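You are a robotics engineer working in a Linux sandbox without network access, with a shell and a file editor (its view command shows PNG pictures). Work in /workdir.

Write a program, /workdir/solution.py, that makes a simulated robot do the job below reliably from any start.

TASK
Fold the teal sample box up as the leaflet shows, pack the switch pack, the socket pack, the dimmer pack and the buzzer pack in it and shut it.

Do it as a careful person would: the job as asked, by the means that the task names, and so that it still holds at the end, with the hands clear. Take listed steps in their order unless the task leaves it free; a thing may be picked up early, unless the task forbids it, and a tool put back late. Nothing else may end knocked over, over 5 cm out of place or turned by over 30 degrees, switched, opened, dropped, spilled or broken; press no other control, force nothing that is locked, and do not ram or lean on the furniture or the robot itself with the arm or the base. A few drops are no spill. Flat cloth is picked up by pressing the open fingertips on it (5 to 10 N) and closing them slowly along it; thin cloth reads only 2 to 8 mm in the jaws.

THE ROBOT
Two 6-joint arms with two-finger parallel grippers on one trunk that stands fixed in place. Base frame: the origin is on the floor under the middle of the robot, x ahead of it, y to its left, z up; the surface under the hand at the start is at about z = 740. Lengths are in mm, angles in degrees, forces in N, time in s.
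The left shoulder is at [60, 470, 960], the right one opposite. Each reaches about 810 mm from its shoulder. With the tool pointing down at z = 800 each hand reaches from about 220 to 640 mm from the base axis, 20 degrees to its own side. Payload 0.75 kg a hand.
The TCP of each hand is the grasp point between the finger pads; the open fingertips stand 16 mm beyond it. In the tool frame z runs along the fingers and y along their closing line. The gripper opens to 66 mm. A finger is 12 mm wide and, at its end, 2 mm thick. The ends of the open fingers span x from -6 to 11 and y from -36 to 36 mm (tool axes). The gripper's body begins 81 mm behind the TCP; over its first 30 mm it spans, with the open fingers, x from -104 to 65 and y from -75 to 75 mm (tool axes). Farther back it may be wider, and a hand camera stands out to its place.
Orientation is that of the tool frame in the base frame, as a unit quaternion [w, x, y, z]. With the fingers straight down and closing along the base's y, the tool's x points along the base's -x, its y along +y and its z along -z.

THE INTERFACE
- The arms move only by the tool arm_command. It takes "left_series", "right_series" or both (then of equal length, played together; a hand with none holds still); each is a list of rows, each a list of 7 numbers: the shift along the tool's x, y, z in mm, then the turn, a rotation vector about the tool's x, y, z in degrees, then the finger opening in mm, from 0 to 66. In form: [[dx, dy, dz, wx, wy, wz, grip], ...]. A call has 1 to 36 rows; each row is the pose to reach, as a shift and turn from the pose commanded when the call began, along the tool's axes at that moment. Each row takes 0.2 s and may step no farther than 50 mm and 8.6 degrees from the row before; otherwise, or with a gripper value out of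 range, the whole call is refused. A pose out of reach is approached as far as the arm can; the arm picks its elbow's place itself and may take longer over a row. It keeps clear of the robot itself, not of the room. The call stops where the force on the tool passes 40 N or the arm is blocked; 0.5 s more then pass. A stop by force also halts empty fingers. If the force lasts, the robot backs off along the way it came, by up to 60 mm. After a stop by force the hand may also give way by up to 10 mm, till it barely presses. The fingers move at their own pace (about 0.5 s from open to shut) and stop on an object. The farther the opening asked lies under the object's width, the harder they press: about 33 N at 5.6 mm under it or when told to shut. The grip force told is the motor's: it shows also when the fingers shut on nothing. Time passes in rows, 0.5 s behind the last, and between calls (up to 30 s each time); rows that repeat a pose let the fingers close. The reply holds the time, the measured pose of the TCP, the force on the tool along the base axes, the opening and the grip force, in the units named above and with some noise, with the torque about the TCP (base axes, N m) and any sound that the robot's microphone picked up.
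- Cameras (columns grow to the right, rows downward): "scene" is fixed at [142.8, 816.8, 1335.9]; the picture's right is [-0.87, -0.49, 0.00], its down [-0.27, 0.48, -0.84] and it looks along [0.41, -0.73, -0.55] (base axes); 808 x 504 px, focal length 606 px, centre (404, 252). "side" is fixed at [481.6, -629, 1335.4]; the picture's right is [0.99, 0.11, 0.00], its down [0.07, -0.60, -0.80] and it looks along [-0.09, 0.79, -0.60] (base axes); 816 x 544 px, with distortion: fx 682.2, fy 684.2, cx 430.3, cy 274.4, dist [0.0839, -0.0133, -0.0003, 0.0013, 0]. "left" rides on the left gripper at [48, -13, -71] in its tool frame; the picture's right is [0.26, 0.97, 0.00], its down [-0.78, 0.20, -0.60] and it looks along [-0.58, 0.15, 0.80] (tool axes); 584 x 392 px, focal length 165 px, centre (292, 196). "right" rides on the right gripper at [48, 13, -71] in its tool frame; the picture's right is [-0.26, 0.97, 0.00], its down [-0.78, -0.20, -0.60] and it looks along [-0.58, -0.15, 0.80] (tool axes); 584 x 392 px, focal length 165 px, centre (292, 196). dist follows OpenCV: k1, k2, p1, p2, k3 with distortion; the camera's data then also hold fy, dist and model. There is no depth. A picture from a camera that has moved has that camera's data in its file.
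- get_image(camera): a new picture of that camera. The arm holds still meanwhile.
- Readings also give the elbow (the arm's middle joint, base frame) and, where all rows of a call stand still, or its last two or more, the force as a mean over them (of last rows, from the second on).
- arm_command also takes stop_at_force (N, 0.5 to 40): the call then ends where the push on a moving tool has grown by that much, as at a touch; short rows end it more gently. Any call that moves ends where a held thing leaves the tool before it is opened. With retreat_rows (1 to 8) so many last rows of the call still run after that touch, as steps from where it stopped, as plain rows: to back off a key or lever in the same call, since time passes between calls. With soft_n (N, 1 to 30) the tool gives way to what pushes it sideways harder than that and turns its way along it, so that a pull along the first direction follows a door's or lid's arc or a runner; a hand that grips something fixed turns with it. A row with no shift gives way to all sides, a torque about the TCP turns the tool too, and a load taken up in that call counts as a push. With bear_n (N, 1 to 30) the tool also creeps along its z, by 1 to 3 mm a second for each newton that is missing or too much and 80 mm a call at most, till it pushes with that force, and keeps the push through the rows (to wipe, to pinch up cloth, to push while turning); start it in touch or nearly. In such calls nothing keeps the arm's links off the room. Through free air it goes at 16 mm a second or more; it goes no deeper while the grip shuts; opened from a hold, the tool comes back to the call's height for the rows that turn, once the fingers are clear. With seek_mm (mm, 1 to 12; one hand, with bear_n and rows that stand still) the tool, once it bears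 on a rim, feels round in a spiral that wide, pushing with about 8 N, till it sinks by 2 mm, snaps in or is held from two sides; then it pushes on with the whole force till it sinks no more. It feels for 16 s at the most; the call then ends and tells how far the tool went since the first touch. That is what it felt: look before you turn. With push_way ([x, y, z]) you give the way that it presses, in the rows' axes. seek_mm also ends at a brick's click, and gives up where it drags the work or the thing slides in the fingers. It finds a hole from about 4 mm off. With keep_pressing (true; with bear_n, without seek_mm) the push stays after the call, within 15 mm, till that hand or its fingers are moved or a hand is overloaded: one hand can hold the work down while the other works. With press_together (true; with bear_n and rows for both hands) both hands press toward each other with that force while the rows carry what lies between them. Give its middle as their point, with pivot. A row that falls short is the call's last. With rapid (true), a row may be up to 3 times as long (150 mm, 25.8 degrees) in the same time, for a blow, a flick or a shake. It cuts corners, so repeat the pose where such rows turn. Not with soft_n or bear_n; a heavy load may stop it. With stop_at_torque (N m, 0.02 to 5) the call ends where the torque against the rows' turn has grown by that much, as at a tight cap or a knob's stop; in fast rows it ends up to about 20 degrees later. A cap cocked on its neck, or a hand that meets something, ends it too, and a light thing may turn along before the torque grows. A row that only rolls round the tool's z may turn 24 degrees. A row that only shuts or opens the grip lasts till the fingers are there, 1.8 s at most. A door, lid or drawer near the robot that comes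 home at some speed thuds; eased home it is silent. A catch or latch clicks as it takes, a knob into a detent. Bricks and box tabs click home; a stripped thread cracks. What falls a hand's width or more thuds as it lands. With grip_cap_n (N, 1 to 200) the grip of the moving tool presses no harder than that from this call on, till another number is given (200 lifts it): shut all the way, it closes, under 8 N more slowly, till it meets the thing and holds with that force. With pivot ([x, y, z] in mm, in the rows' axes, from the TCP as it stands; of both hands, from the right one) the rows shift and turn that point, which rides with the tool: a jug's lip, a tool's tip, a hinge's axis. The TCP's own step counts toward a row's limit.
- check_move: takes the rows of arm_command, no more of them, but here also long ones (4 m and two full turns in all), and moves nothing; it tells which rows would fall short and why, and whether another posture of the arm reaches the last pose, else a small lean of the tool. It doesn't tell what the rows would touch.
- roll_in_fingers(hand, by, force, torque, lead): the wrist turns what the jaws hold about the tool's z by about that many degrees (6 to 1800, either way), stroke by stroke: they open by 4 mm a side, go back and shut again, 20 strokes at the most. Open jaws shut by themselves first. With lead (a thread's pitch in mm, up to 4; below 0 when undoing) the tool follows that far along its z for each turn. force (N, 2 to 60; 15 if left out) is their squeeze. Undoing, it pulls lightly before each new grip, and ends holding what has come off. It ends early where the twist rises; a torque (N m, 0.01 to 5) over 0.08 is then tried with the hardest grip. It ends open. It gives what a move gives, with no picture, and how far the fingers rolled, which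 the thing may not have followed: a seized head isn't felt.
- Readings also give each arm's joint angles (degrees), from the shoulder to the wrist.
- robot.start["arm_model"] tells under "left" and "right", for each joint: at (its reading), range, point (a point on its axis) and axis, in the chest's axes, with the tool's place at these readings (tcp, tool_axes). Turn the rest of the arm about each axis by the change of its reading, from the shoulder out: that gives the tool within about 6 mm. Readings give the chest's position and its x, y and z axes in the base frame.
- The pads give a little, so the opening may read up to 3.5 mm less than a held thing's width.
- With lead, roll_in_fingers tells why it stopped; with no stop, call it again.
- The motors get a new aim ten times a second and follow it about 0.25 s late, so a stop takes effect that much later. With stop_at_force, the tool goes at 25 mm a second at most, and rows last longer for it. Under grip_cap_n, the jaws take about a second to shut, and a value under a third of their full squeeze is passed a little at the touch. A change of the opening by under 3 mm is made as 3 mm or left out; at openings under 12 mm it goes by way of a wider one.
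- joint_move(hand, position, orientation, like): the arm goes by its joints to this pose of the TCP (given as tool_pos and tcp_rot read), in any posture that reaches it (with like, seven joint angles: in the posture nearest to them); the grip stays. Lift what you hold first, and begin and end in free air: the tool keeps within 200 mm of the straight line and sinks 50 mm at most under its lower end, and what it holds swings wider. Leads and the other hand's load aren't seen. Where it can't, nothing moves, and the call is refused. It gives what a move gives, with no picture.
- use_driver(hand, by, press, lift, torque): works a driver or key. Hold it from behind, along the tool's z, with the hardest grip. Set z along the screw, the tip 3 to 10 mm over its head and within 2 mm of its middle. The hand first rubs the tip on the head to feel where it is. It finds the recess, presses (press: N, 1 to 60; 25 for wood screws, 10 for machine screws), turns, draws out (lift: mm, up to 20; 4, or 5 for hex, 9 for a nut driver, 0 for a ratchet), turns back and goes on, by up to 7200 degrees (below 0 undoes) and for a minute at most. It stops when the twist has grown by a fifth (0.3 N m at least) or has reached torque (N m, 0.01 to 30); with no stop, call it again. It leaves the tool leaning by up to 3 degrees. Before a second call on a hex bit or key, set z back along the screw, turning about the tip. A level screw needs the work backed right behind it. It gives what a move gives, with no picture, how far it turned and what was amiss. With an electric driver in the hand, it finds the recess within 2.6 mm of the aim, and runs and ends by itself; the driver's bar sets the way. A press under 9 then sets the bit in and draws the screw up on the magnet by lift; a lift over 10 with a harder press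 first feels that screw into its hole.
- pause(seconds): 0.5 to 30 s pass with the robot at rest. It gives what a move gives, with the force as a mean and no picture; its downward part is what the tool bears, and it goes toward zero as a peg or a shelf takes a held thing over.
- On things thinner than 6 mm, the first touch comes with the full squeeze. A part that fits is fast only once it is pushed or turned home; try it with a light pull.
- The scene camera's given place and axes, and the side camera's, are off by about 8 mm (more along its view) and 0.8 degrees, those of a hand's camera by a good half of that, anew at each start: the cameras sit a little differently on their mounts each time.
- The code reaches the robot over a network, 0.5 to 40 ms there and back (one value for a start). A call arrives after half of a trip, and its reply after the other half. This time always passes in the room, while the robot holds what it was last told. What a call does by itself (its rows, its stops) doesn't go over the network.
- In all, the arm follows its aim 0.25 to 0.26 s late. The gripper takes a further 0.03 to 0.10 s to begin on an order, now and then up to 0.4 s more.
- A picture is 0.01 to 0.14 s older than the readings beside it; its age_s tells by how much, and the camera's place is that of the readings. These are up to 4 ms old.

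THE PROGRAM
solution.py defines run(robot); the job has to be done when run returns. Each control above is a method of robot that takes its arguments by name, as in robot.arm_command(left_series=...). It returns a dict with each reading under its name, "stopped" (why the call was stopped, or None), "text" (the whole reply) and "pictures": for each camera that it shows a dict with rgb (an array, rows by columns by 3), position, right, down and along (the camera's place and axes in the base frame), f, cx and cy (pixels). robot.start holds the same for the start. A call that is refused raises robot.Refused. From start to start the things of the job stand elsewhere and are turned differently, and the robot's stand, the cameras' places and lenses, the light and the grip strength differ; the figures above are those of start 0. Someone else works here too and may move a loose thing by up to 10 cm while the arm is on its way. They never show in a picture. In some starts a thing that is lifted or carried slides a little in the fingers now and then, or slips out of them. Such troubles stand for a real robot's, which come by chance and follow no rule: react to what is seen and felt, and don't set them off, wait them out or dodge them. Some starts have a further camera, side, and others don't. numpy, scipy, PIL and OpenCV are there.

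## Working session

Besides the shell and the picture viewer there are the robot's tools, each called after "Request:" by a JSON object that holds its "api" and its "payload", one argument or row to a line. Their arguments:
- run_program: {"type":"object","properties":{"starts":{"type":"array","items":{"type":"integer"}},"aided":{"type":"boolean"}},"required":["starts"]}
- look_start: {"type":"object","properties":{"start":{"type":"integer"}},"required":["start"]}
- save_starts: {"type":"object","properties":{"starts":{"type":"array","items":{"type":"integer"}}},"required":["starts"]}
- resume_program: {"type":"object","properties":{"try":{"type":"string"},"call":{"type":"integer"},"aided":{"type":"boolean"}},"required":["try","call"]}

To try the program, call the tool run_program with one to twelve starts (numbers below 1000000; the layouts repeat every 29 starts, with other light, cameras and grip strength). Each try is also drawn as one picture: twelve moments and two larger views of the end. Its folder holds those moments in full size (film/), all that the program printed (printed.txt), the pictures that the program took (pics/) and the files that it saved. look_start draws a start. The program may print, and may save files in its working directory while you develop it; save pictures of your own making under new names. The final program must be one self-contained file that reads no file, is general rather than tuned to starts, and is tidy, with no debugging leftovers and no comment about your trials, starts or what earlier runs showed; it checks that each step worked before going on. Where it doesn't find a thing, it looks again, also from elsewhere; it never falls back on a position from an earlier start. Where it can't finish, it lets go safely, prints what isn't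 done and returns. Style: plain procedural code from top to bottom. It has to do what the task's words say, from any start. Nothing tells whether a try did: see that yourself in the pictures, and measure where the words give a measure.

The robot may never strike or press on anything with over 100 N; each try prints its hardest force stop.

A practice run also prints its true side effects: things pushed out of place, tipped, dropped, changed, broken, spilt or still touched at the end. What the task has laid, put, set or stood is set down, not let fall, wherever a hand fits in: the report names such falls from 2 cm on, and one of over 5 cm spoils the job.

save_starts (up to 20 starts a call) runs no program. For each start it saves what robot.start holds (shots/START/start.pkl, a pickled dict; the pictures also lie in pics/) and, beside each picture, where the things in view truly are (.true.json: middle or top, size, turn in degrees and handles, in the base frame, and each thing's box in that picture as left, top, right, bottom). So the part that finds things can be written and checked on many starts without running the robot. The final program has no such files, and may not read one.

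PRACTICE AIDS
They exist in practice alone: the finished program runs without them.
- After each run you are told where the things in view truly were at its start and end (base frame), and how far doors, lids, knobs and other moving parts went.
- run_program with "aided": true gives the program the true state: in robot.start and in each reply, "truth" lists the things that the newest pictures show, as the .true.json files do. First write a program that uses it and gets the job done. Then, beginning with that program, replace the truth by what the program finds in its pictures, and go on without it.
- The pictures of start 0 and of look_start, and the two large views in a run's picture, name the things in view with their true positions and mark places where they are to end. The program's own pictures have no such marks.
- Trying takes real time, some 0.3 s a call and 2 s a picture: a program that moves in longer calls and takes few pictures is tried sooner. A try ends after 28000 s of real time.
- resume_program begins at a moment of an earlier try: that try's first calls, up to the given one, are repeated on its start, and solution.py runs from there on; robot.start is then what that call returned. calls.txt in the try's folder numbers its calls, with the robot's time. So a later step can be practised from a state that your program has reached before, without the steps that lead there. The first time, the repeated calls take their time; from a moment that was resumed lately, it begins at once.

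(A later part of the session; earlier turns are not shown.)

View /workdir/tmp/sc0.png

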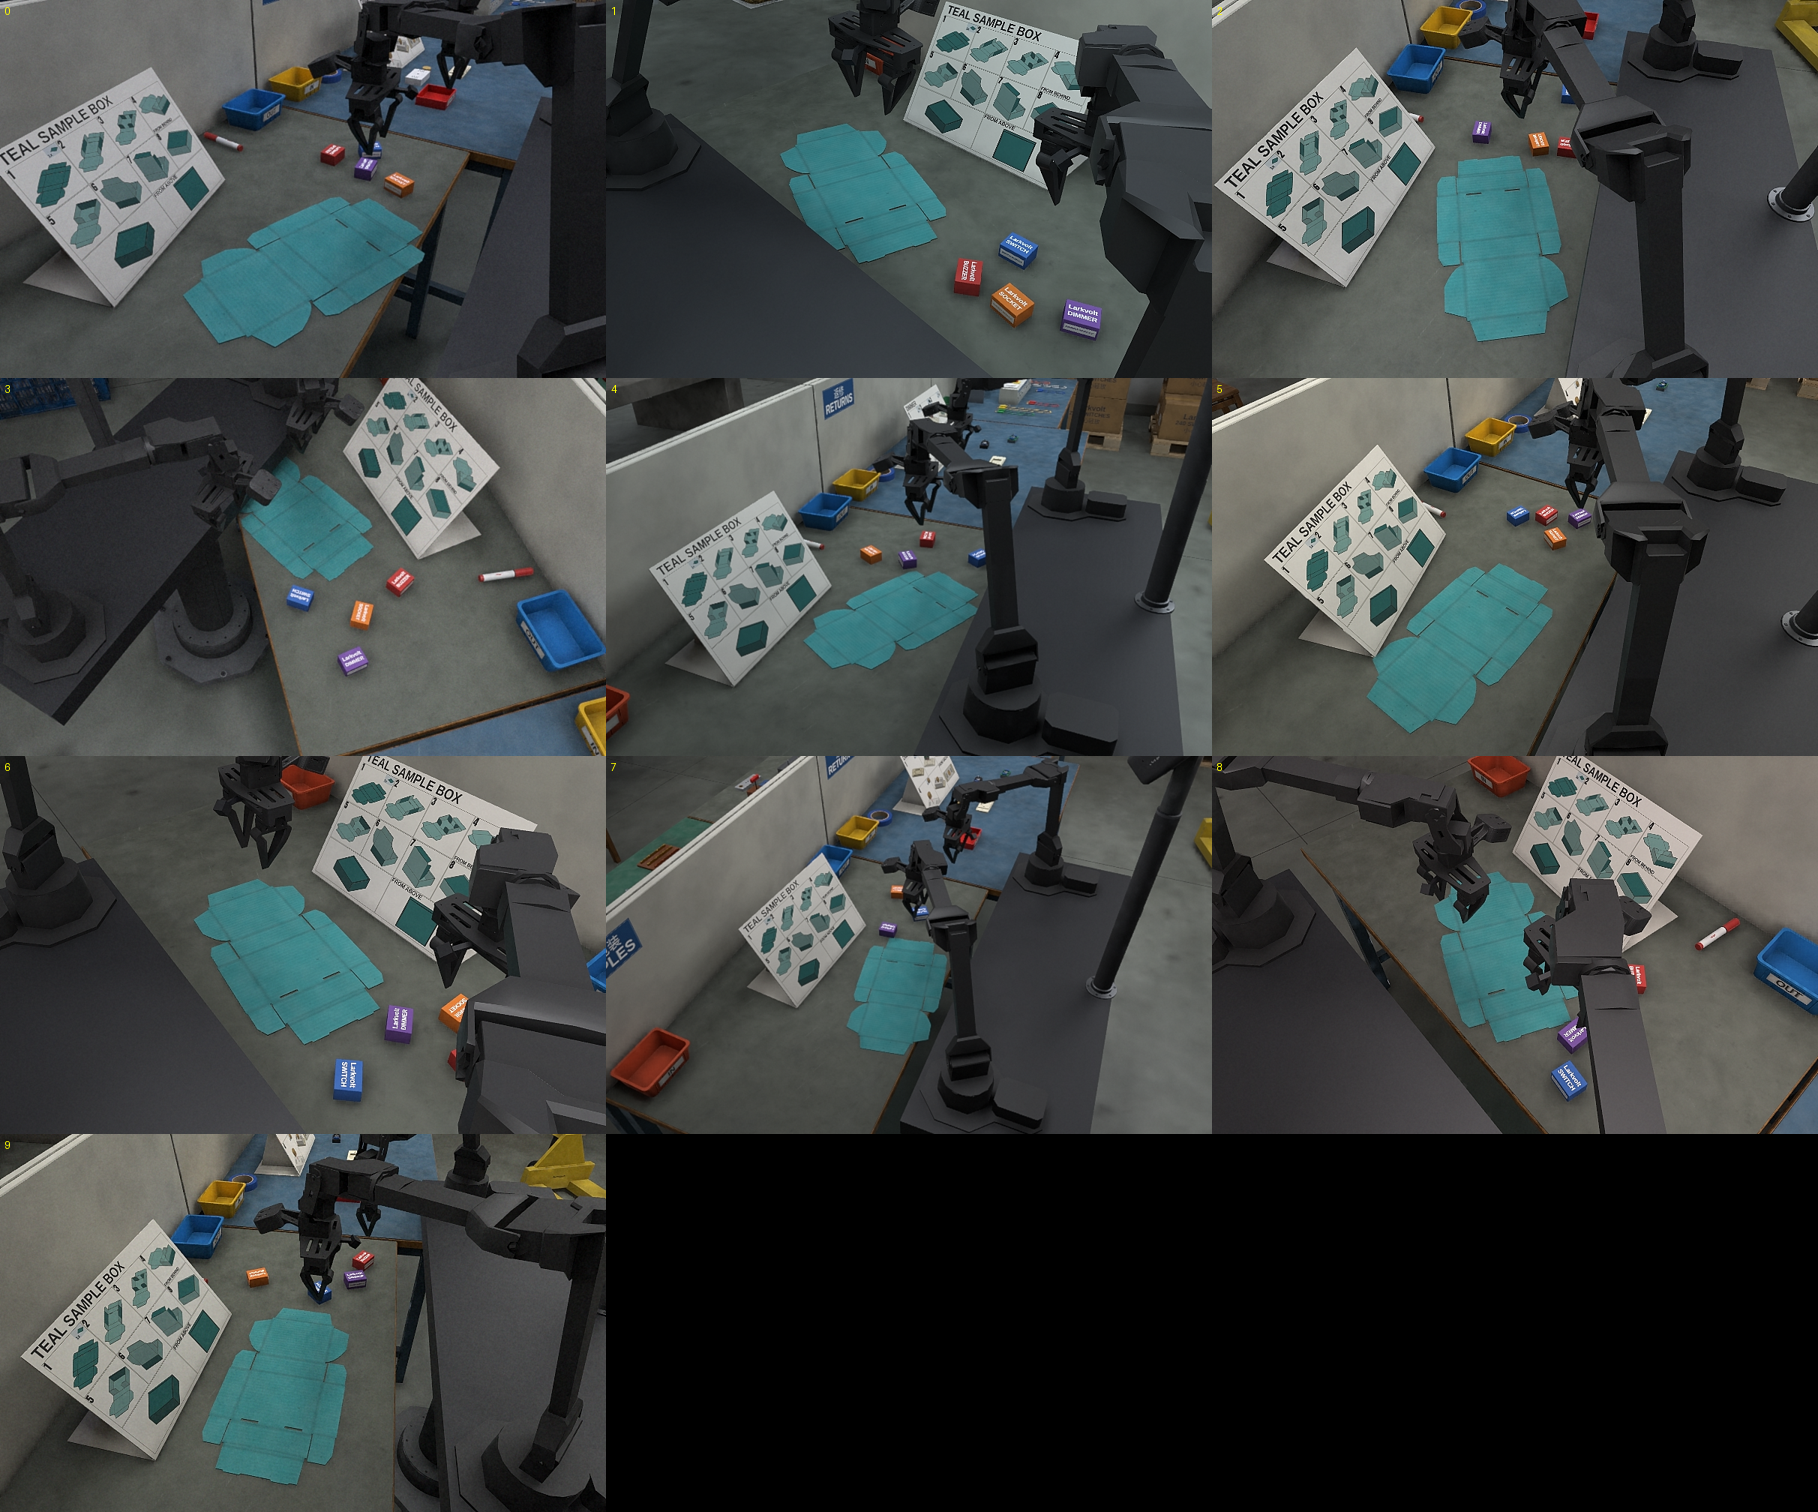

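View /workdir/tmp/sc10.png

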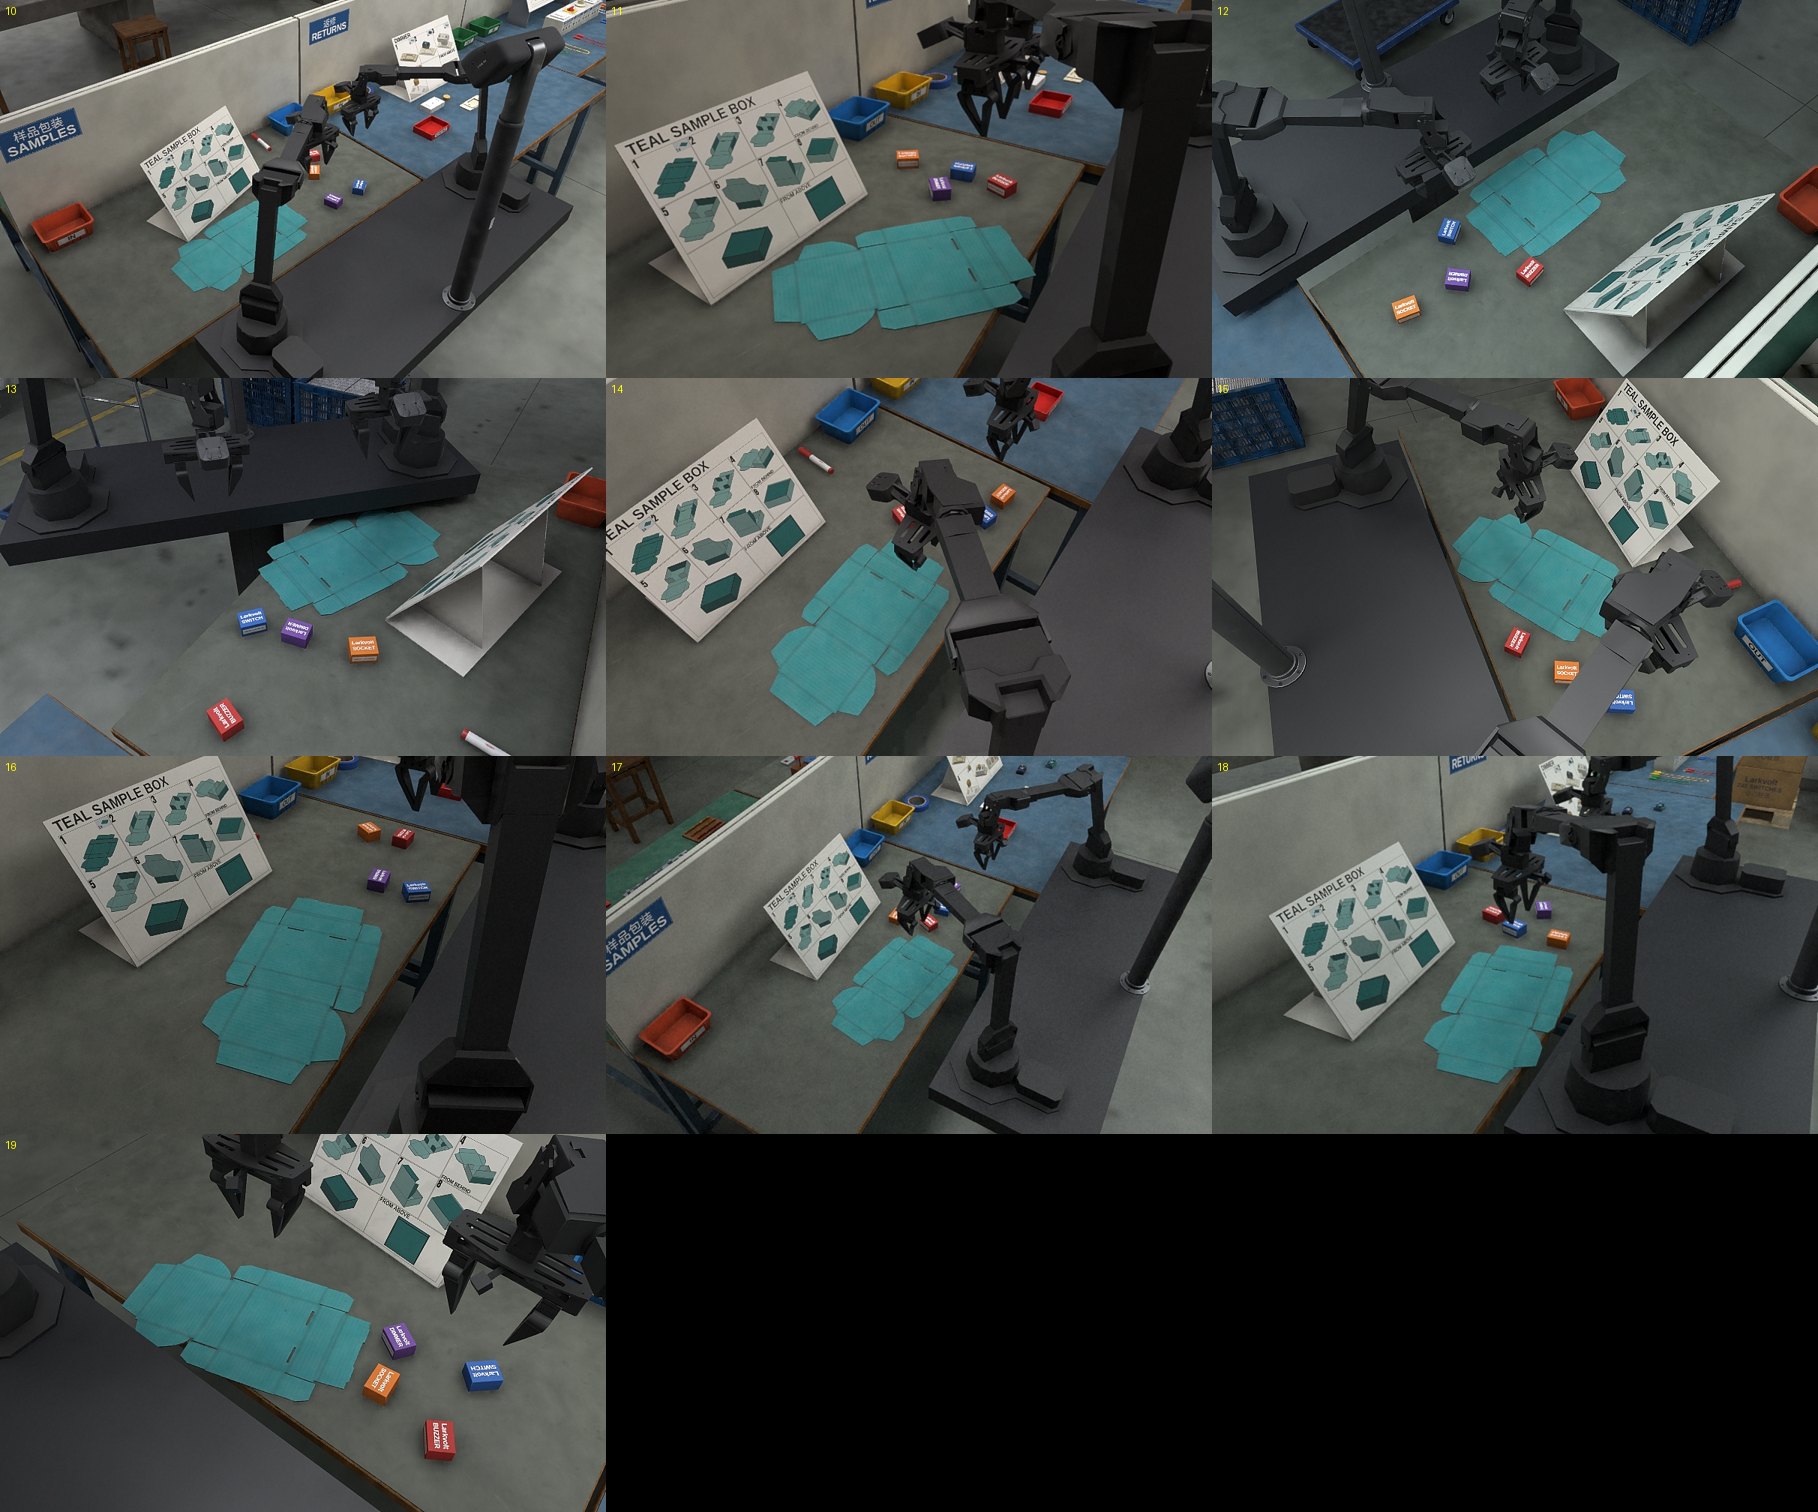

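View /workdir/tmp/sc20.png

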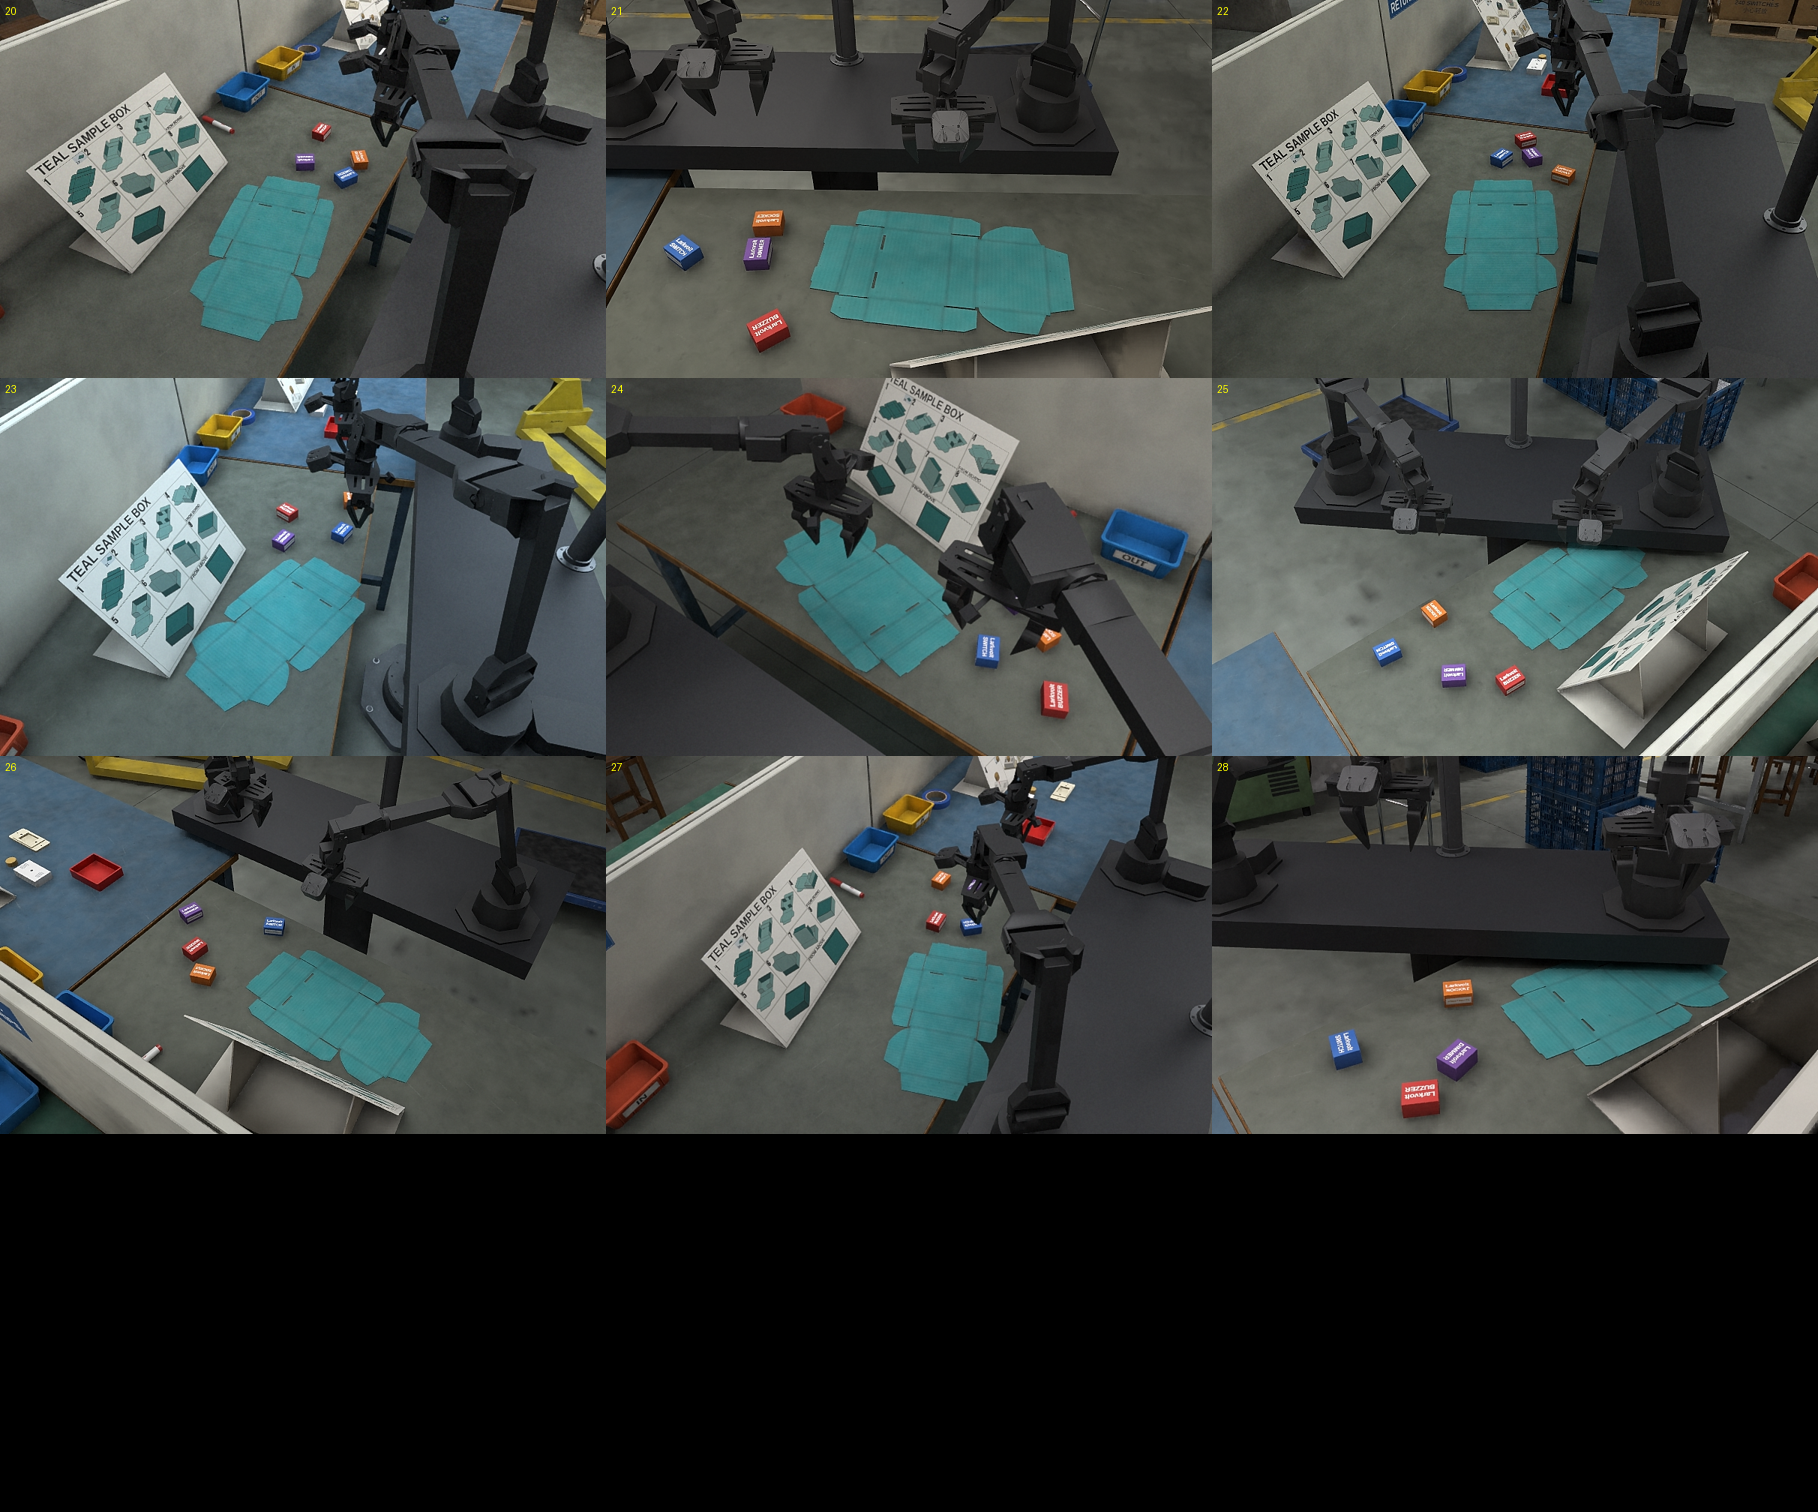

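```bash
cd /workdir; mkdir -p dev; cat > dev/util.py <<'EOF'
import numpy as np, cv2, json, glob, pickle
def load(s):
    d=pickle.load(open(f'/workdir/shots/{s}/start.pkl','rb'))
    T={}
    for f in glob.glob(f'/workdir/shots/{s}/pics/*.true.json'):
        for t in json.load(open(f))['things']: T[t['name']]=t
    return d,T
def project(c,P):
    P=np.asarray(P,float)
    d=P-np.asarray(c['position'])
    x=d@np.asarray(c['right']);y=d@np.asarray(c['down']);z=d@np.asarray(c['along'])
    z=np.where(z>1,z,np.nan)
    x=x/z;y=y/z
    if c.get('dist') is not None:
        k1,k2,p1,p2,k3=c['dist'];r2=x*x+y*y
        k=1+k1*r2+k2*r2*r2+k3*r2**3
        x,y=x*k+2*p1*x*y+p2*(r2+2*x*x),y*k+p1*(r2+2*y*y)+2*p2*x*y
    return np.stack([c['cx']+c['f']*x,c['cy']+c.get('fy',c['f'])*y],-1)
def ortho(c,o,yaw,xr,yr,z,res):
    xs=np.arange(xr[0],xr[1],res);ys=np.arange(yr[1],yr[0],-res)
    X,Y=np.meshgrid(xs,ys);a=np.radians(yaw)
    P=np.stack([o[0]+X*np.cos(a)-Y*np.sin(a),o[1]+X*np.sin(a)+Y*np.cos(a),np.full_like(X,z)],-1)
    uv=np.nan_to_num(project(c,P),nan=-1).astype(np.float32)
    return cv2.remap(c['rgb'],uv[...,0],uv[...,1],cv2.INTER_CUBIC)
def save(p,im): cv2.imwrite(p,im[...,::-1])
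EOF
cd dev; python3 -c "
from util import *
out=[]
for s,cam in [(21,'scene'),(14,'side'),(24,'left')]:
    d,T=load(s);b=T['teal sample box']
    im=ortho(d['pictures'][cam],b['centre'],b['yaw'],(-160,160),(-200,330),743,0.5)
    for x in range(-150,160,50): cv2.line(im,(int((x+160)*2),0),(int((x+160)*2),12),(255,255,0),1);cv2.putText(im,str(x),(int((x+160)*2)-10,24),0,0.4,(255,255,0))
    for y in range(-200,330,50): cv2.line(im,(0,int((330-y)*2)),(12,int((330-y)*2)),(255,255,0),1);cv2.putText(im,str(y),(14,int((330-y)*2)+4),0,0.4,(255,255,0))
    out.append(im)
save('../tmp/a.png',np.hstack(out))
names=set()
for s in range(29):
    d,T=load(s); names|=set(T)
print(names)
import collections
acc=collections.defaultdict(list)
for s in range(29):
    d,T=load(s);b=T['teal sample box'];a=np.radians(b['yaw']);R=np.array([[np.cos(a),-np.sin(a)],[np.sin(a),np.cos(a)]])
    for n,t in T.items():
        if 'pivot' in t:
            f=lambda p:(np.array(p[:2])-b['centre'][:2])@R
            acc[n].append(np.r_[f(t['centre']),f(t['pivot']),f(t['handles'][0]) if 'handles' in t else [0,0],t['now']])
for n,v in acc.items(): print(n,len(v),np.round(np.mean(v,0),1),np.round(np.std(v,0),1))
"
```

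```text
{'teal sample box front wall', 'socket pack', 'teal sample box inner wall', 'teal sample box right side', 'teal sample box right back ear', 'leaflet', 'teal sample box left side', 'marker pen', 'teal sample box left back ear', 'teal sample box lid', 'teal sample box left lid wing', 'teal sample box wall top', 'teal sample box', 'teal sample box left front ear', 'teal sample box right front ear', 'teal sample box back wall', 'teal sample box right lid wing', 'teal sample box lid flap', 'switch pack', 'dimmer pack', 'teal sample box inside', 'buzzer pack'}
teal sample box front wall 29 [  0.1 -94.3   0.  -69.1   0.    0.    0. ] [0.6 0.4 0.4 0.4 0.  0.  0. ]
teal sample box wall top 27 [ 2.000e-01 -1.228e+02  1.000e-01 -1.191e+02  0.000e+00  0.000e+00
  0.000e+00] [0.7 0.4 0.8 0.4 0.  0.  0. ]
teal sample box left front ear 26 [-109.   -95.1 -109.8  -65.9  -98.8 -117.8    0. ] [0.6 0.6 0.4 0.7 0.8 0.7 0. ]
teal sample box left side 26 [-109.1    0.   -84.     0.     0.     0.     0. ] [0.3 0.7 0.4 0.6 0.  0.  0. ]
teal sample box inner wall 24 [ 2.000e-01 -1.506e+02  1.000e-01 -1.260e+02  3.000e-01 -1.672e+02
  0.000e+00] [0.8 0.5 0.8 0.4 1.  0.4 0. ]
teal sample box right front ear 21 [ 109.1  -95.   109.8  -65.7  104.7 -117.7    0. ] [0.6 0.5 0.6 0.6 0.8 0.6 0. ]
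teal sample box right side 28 [109.2  -0.   83.9  -0.    0.    0.    0. ] [0.4 0.8 0.4 0.6 0.  0.  0. ]
teal sample box back wall 29 [ 0.  94.3  0.  69.2  0.   0.   0. ] [0.7 0.4 0.6 0.3 0.  0.  0. ]
teal sample box left back ear 27 [-108.9   93.8 -109.7   65.7  -98.9  115.2    0. ] [0.7 0.8 0.5 0.8 0.7 0.7 0. ]
teal sample box right back ear 18 [109.   93.6 109.8  65.7 104.7 115.3   0. ] [0.6 0.7 0.5 0.7 0.7 0.7 0. ]
teal sample box left lid wing 14 [ -98.4  186.3  -79.6  183.4 -113.5  198.2    0. ] [1.1 0.9 1.1 0.6 1.2 0.7 0. ]
teal sample box lid flap 2 [  1.8 267.9   1.9 247.    1.8 280.9   0. ] [0.2 0.3 0.5 0.2 0.6 0.3 0. ]
teal sample box right lid wing 3 [ 98.6 186.   79.9 183.6 113.8 197.9   0. ] [1.4 1.  1.4 1.  1.3 0.9 0. ]
teal sample box lid 8 [1.000e-01 1.832e+02 0.000e+00 1.194e+02 0.000e+00 0.000e+00 0.000e+00] [1.1 0.3 0.8 0.4 0.  0.  0. ]
```

View /workdir/tmp/a.png

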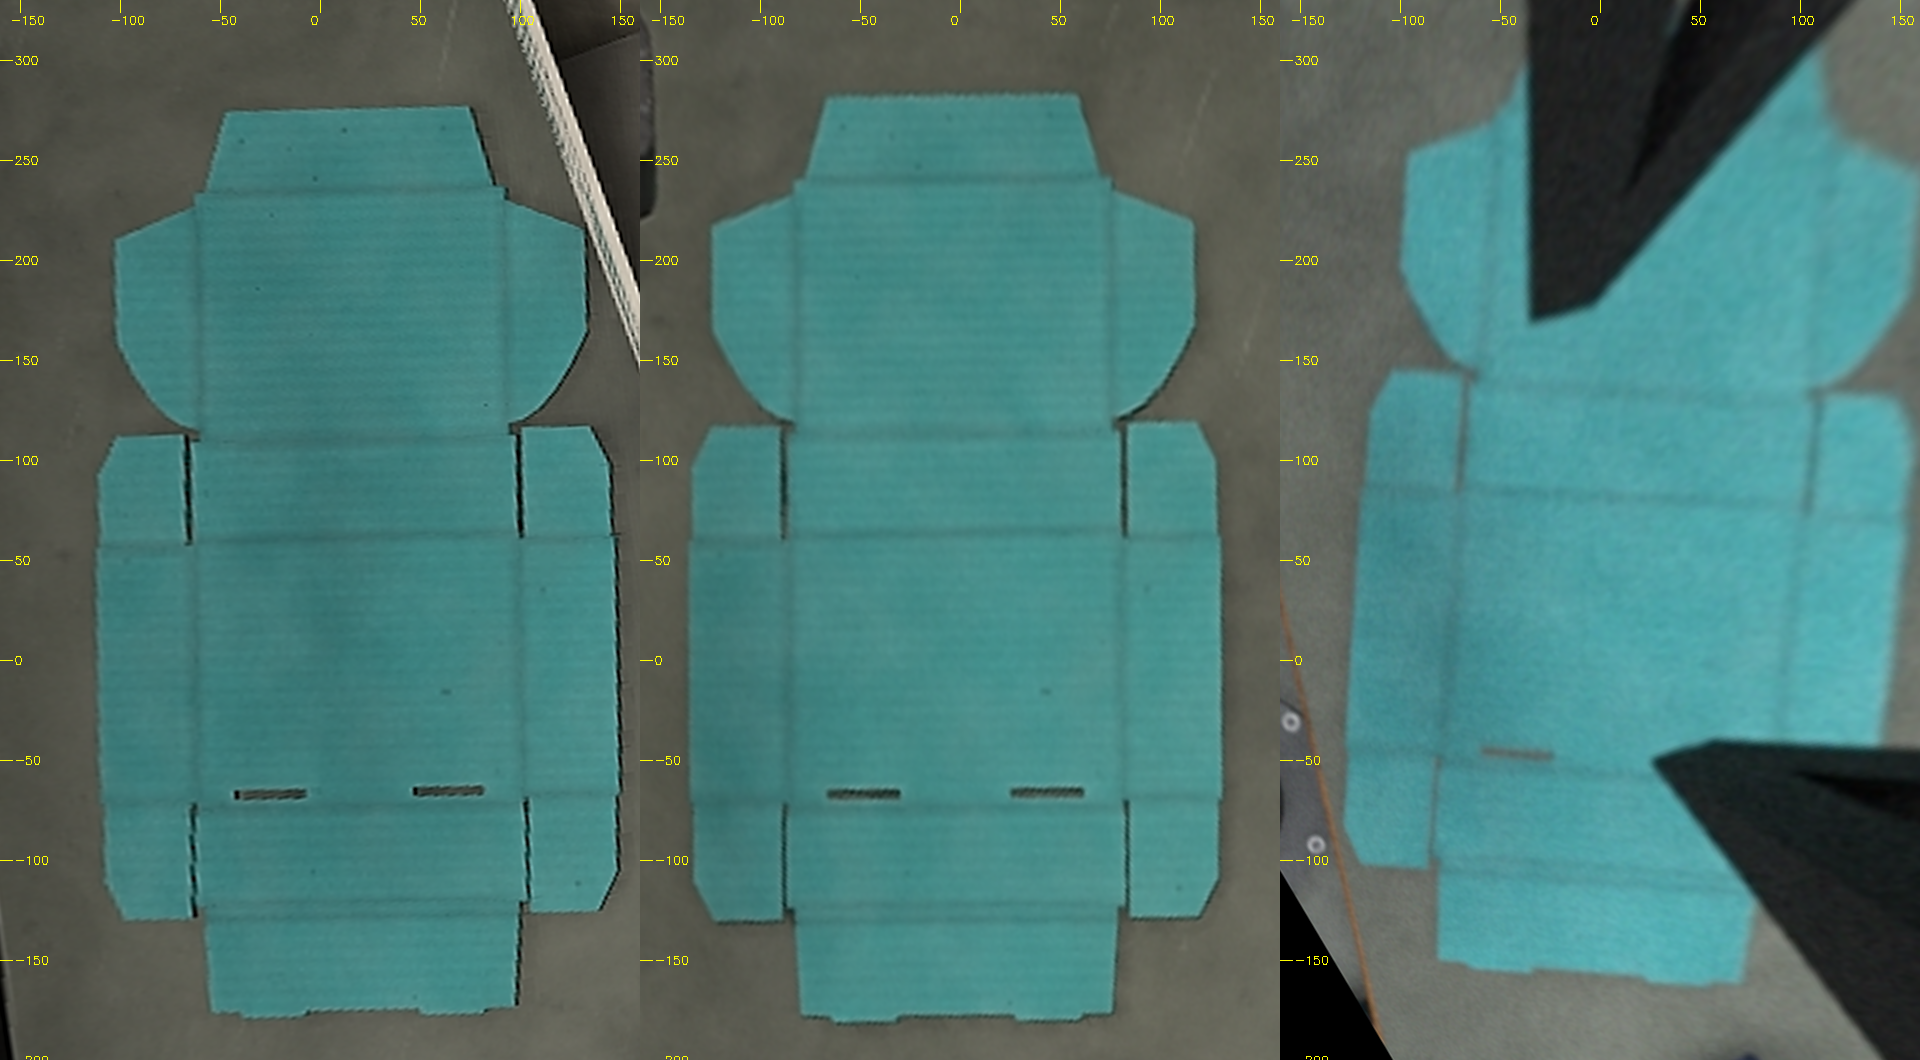

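```bash
cd /workdir; pip list 2>/dev/null | head -40; which gcc g++ cc; cat > dev/lib0.py <<'EOF'
import numpy as np, time, pickle
from scipy.spatial.transform import Rotation as Rot
def q2R(q): return Rot.from_quat([q[1],q[2],q[3],q[0]]).as_matrix()
def rv(v): return Rot.from_rotvec(np.radians(v)).as_matrix()
def lg(R): return np.degrees(Rot.from_matrix(R).as_rotvec())
S={}
def init(robot):
    S['robot']=robot; r=robot.start; S['r']=r
    for h in ('left','right'):
        S[h]=dict(p=np.array(r[h+'_tool_pos'],float),R=q2R(r[h+'_tcp_rot']),g=r[h+'_width'])
def rows_to(h,wps,step=25,astep=6):
    c=S[h];p,R,g=c['p'],c['R'],c['g'];out=[]
    for p1,R1,g1 in wps:
        p1=np.array(p1,float);w=lg(R.T@R1)
        n=max(1,int(np.ceil(max(np.linalg.norm(p1-p)/step,np.linalg.norm(w)/astep))))
        for i in range(1,n+1): out.append((p+(p1-p)*i/n,R@rv(w*i/n),g1))
        p,R,g=p1,R1,g1
    return out
def go(step=25,astep=6,hold=0,left=None,right=None,**kw):
    P={h:rows_to(h,w,step,astep) for h,w in (('left',left),('right',right)) if w}
    n=max(len(v) for v in P.values())+hold
    for h in P: P[h]+= [P[h][-1]]*(n-len(P[h]))
    for k in range(0,n,36):
        a={}
        for h in P:
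            c=S[h]; a[h+'_series']=[[float(x) for x in (*(c['R'].T@(p-c['p'])),*lg(c['R'].T@R),g)] for p,R,g in P[h][k:k+36]]
        r=S['robot'].arm_command(**a,**kw); S['r']=r
        for h in P:
            p,R,g=P[h][k:k+36][-1]; S[h]=dict(p=p,R=R,g=g)
        if r['stopped']:
            print('STOP',r['stopped'])
            for h in P: S[h]['p']=np.array(r[h+'_tool_pos'],float);S[h]['R']=q2R(r[h+'_tcp_rot'])
            break
    return r
def rep(h,tag=''):
    r=S['r'];c=S[h]
    print(tag,h,'t',r['time_s'],'pos',r[h+'_tool_pos'],'err',np.round(np.array(r[h+'_tool_pos'])-c['p'],1),'rerr',np.round(lg(q2R(r[h+'_tcp_rot'])@c['R'].T),1),'F',r[h+'_ft_force'],'w',r[h+'_width'])
DOWN=np.array([[-1,0,0],[0,1,0],[0,0,-1.]])
EOF
cat dev/lib0.py > solution.py; cat >> solution.py <<'EOF'
def run(robot):
    init(robot)
    print([k for k in robot.start]); print([m for m in dir(robot) if not m.startswith('_')])
    t=time.time()
    r=go(left=[([400,120,900],DOWN,66)],right=[([380,-120,900],DOWN,66)])
    print(time.time()-t,r['text'],list(r),list(r['pictures']));rep('left');rep('right')
    print(r.get('truth'))
    t=time.time()
    r=go(left=[([400,120,830],DOWN,0)],hold=2);rep('left');print(time.time()-t,list(r['pictures']))
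    t=time.time();r=robot.get_image(camera='left');print(time.time()-t,r['text'],list(r['pictures']))
    t=time.time();r=robot.get_image(camera='side');print(time.time()-t)
    for z in (800,780,770,765,760,757,754,751,748,745,740,735,730,780):
        r=go(left=[([400,120,z],DOWN,0)],hold=2);rep('left',z)
    r=go(left=[([400,120,730],DOWN,0)],stop_at_force=4);print(r['text'])
    r=robot.get_image(camera='left')
    r=go(left=[(S['left']['p'],S['left']['R'],0)],hold=2);rep('left','still')
    r=go(left=[(S['left']['p'],S['left']['R'],0)],hold=8,bear_n=5,keep_pressing=True);print(r['text'])
    r=robot.get_image(camera='side')
    r=go(left=[(S['left']['p']+[0,0,50],S['left']['R'],0)],hold=2);rep('left','up')
    print(robot.check_move(left_series=[[0,-400,0,0,0,0,0]]))
EOF
```

```text
which: no gcc in (/usr/local/sbin:/usr/local/bin:/usr/sbin:/usr/bin:/sbin:/bin)
which: no g++ in (/usr/local/sbin:/usr/local/bin:/usr/sbin:/usr/bin:/sbin:/bin)
which: no cc in (/usr/local/sbin:/usr/local/bin:/usr/sbin:/usr/bin:/sbin:/bin)
```

Request:
{"api": "run_program", "payload": {
  "starts": [22],
  "aided": true
}}

```text
start 22: the program ran to its end; ended at 26 s after 25 calls; force stops 1, the hardest at 40 N; side effects: none; picture: runs/003_start22/film.png
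truly, at the start (base frame, mm): teal sample box middle [428.0, 41.0, 741.0], turned 14.0 degrees; switch pack middle [501.0, -218.0, 755.0], turned -112.0 degrees; teal sample box inside top [428.0, 43.0, 743.0], turned 14.0 degrees; socket pack middle [313.0, -176.0, 755.0], turned 165.0 degrees; dimmer pack middle [417.0, -245.0, 755.0], turned -53.0 degrees; buzzer pack middle [458.0, -336.0, 755.0], turned -139.0 degrees; teal sample box left side middle [322.0, 14.0, 741.0], turned to -0.0 degrees (shut 90.0, open 0.0); teal sample box left back ear middle [299.0, 105.0, 741.0], turned to 0.0 degrees (shut 90.0, open 0.0); teal sample box left front ear middle [346.0, -78.0, 741.0], turned to -0.0 degrees (shut 90.0, open 0.0); teal sample box back wall middle [405.0, 133.0, 741.0], turned to -0.0 degrees (shut 90.0, open 0.0); teal sample box front wall middle [452.0, -50.0, 741.0], turned to -0.0 degrees (shut 90.0, open 0.0); teal sample box left lid wing middle [287.0, 197.0, 741.0], turned to 0.0 degrees (shut 90.0, open 0.0); teal sample box wall top middle [459.0, -78.0, 741.0], turned to -0.0 degrees (shut 90.0, open 0.0); teal sample box inner wall middle [466.0, -105.0, 741.0], turned to -0.0 degrees (shut 90.0, open 0.0); teal sample box lid middle [383.0, 219.0, 741.0], turned to -0.0 degrees (shut 90.0, open 0.0); teal sample box right side middle [534.0, 68.0, 741.0], turned to -0.0 degrees (shut 90.0, open 0.0)
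truly, at the end (base frame, mm): teal sample box middle [429.0, 41.0, 742.0], turned 14.0 degrees; switch pack middle [501.0, -218.0, 755.0], turned -112.0 degrees; teal sample box inside top [428.0, 43.0, 743.0], turned 14.0 degrees; socket pack middle [313.0, -176.0, 755.0], turned 165.0 degrees; dimmer pack middle [417.0, -245.0, 755.0], turned -53.0 degrees; buzzer pack middle [458.0, -336.0, 755.0], turned -139.0 degrees; teal sample box back wall middle [405.0, 132.0, 742.0], turned to -0.0 degrees (shut 90.0, open 0.0); teal sample box lid middle [383.0, 219.0, 742.0], turned to 0.0 degrees (shut 90.0, open 0.0); teal sample box left back ear middle [300.0, 105.0, 742.0], turned to 0.0 degrees (shut 90.0, open 0.0); teal sample box right back ear middle [511.0, 159.0, 742.0], turned to 0.1 degrees (shut 90.0, open 0.0); teal sample box left lid wing middle [287.0, 197.0, 742.0], turned to 0.0 degrees (shut 90.0, open 0.0); teal sample box left side middle [323.0, 14.0, 742.0], turned to 0.0 degrees (shut 90.0, open 0.0); teal sample box right lid wing middle [477.0, 246.0, 742.0], turned to 0.0 degrees (shut 90.0, open 0.0); teal sample box right side middle [535.0, 68.0, 742.0], turned to 0.0 degrees (shut 90.0, open 0.0); teal sample box left front ear middle [347.0, -78.0, 742.0], turned to -0.0 degrees (shut 90.0, open 0.0); teal sample box lid flap middle [362.0, 300.0, 742.0], turned to -0.0 degrees (shut 90.0, open 0.0)
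truly, parts that move: teal sample box left side turns from 90 (shut) to 0 (open) degrees: -0 at the start, -0 to -0 on the way, 0 at the end; teal sample box left back ear turns from 90 (shut) to 0 (open) degrees: 0 at the start, 0 to 0 on the way, 0 at the end; teal sample box left front ear turns from 90 (shut) to 0 (open) degrees: -0 at the start, -0 to -0 on the way, -0 at the end; teal sample box back wall turns from 90 (shut) to 0 (open) degrees: -0 at the start, -0 to -0 on the way, -0 at the end; teal sample box front wall turns from 90 (shut) to 0 (open) degrees: -0 at the start, -0 to -0 on the way, -0 at the end; teal sample box left lid wing turns from 90 (shut) to 0 (open) degrees: 0 at the start, 0 to 0 on the way, 0 at the end; teal sample box wall top turns from 90 (shut) to 0 (open) degrees: -0 at the start, -0 to -0 on the way, -0 at the end; teal sample box inner wall turns from 90 (shut) to 0 (open) degrees: -0 at the start, -0 to -0 on the way, -0 at the end
55.0], 'size': [54.0, 42.0, 30.0], 'yaw': 165.0, 'tilt': 0, 'foot_top_z': [740.0, 770.0]}, {'name': 'dimmer pack', 'centre': [417.0, -245.0, 755.0], 'size': [54.0, 42.0, 30.0], 'yaw': -53.0, 'tilt': 0, 'foot_top_z': [740.0, 770.0]}, {'name': 'buzzer pack', 'centre': [458.0, -336.0, 755.0], 'size': [54.0, 42.0, 30.0], 'yaw': -139.0, 'tilt': 0, 'foot_top_z': [740.0, 770.0]}, {'name': 'teal sample box back wall', 'centre': [405.0, 132.0, 742.0], 'moves': 'turns', 'axis': [0.97, 0.25, 0.0], 'pivot': [412.0, 108.0, 742.0], 'now': -0.0, 'shut_open': [90.0, 0.0]}, {'name': 'teal sample box lid', 'centre': [383.0, 219.0, 742.0], 'moves': 'turns', 'axis': [0.97, 0.25, 0.0], 'pivot': [399.0, 156.0, 741.0], 'now': 0.0, 'shut_open': [90.0, 0.0]}, {'name': 'teal sample box left back ear', 'centre': [300.0,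 105.0, 742.0], 'handles': [[304.0, 128.0, 742.0]], 'moves': 'turns', 'axis': [0.97, 0.25, 0.0], 'pivot': [306.0, 77.0, 742.0], 'now': 0.0, 'shut_open': [90.0, 0.0]}, {'name': 'teal sample box right back ear', 'centre': [511.0, 159.0, 742.0], 'handles': [[502.0, 179.0, 742.0]], 'moves': 'turns', 'axis': [0.97, 0.25, 0.0], 'pivot': [519.0, 132.0, 742.0], 'now': 0.1, 'shut_open': [90.0, 0.0]}, {'name': 'teal sample box left lid wing', 'centre': [287.0, 197.0, 742.0], 'handles': [[270.0, 205.0, 742.0]], 'moves': 'turns', 'axis': [-0.25, 0.97, 0.0], 'pivot': [306.0, 199.0, 742.0], 'now': 0.0, 'shut_open': [90.0, 0.0]}, {'name': 'teal sample box left side', 'centre': [323.0, 14.0, 742.0], 'moves': 'turns', 'axis': [-0.25, 0.97, 0.0], 'pivot': [348.0, 20.0, 742.0], 'now': 0.0, 'shut_open': [90.0, 0.0]}, {'name': 'teal sample box right lid wing', 'centre': [477.0, 246.0, 742.0], 'handles': [[489.0, 261.0, 742.0]], 'moves': 'turns', 'axis': [0.25, -0.97, 0.0], 'pivot': [460.0, 239.0, 742.0], 'now': 0.0, 'shut_open': [90.0, 0.0]}, {'name': 'teal sample box right side', 'centre': [535.0, 68.0, 742.0], 'moves': 'turns', 'axis': [0.25, -0.97, 0.0], 'pivot': [510.0, 62.0, 742.0], 'now': 0.0, 'shut_open': [90.0, 0.0]}, {'name': 'teal sample box left front ear', 'centre': [347.0, -78.0, 742.0], 'handles': [[362.0, -98.0, 742.0]], 'moves': 'turns', 'axis': [-0.97, -0.25, 0.0], 'pivot': [339.0, -50.0, 742.0], 'now': -0.0, 'shut_open': [90.0, 0.0]}, {'name': 'teal sample box lid flap', 'centre': [362.0, 300.0, 742.0], 'handles': [[359.0, 313.0, 742.0]], 'moves': 'turns', 'axis': [0.97, 0.25, 0.0], 'pivot': [367.0, 280.0, 742.0], 'now': -0.0, 'shut_open': [90.0, 0.0]}], 'pictures': {}}
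```

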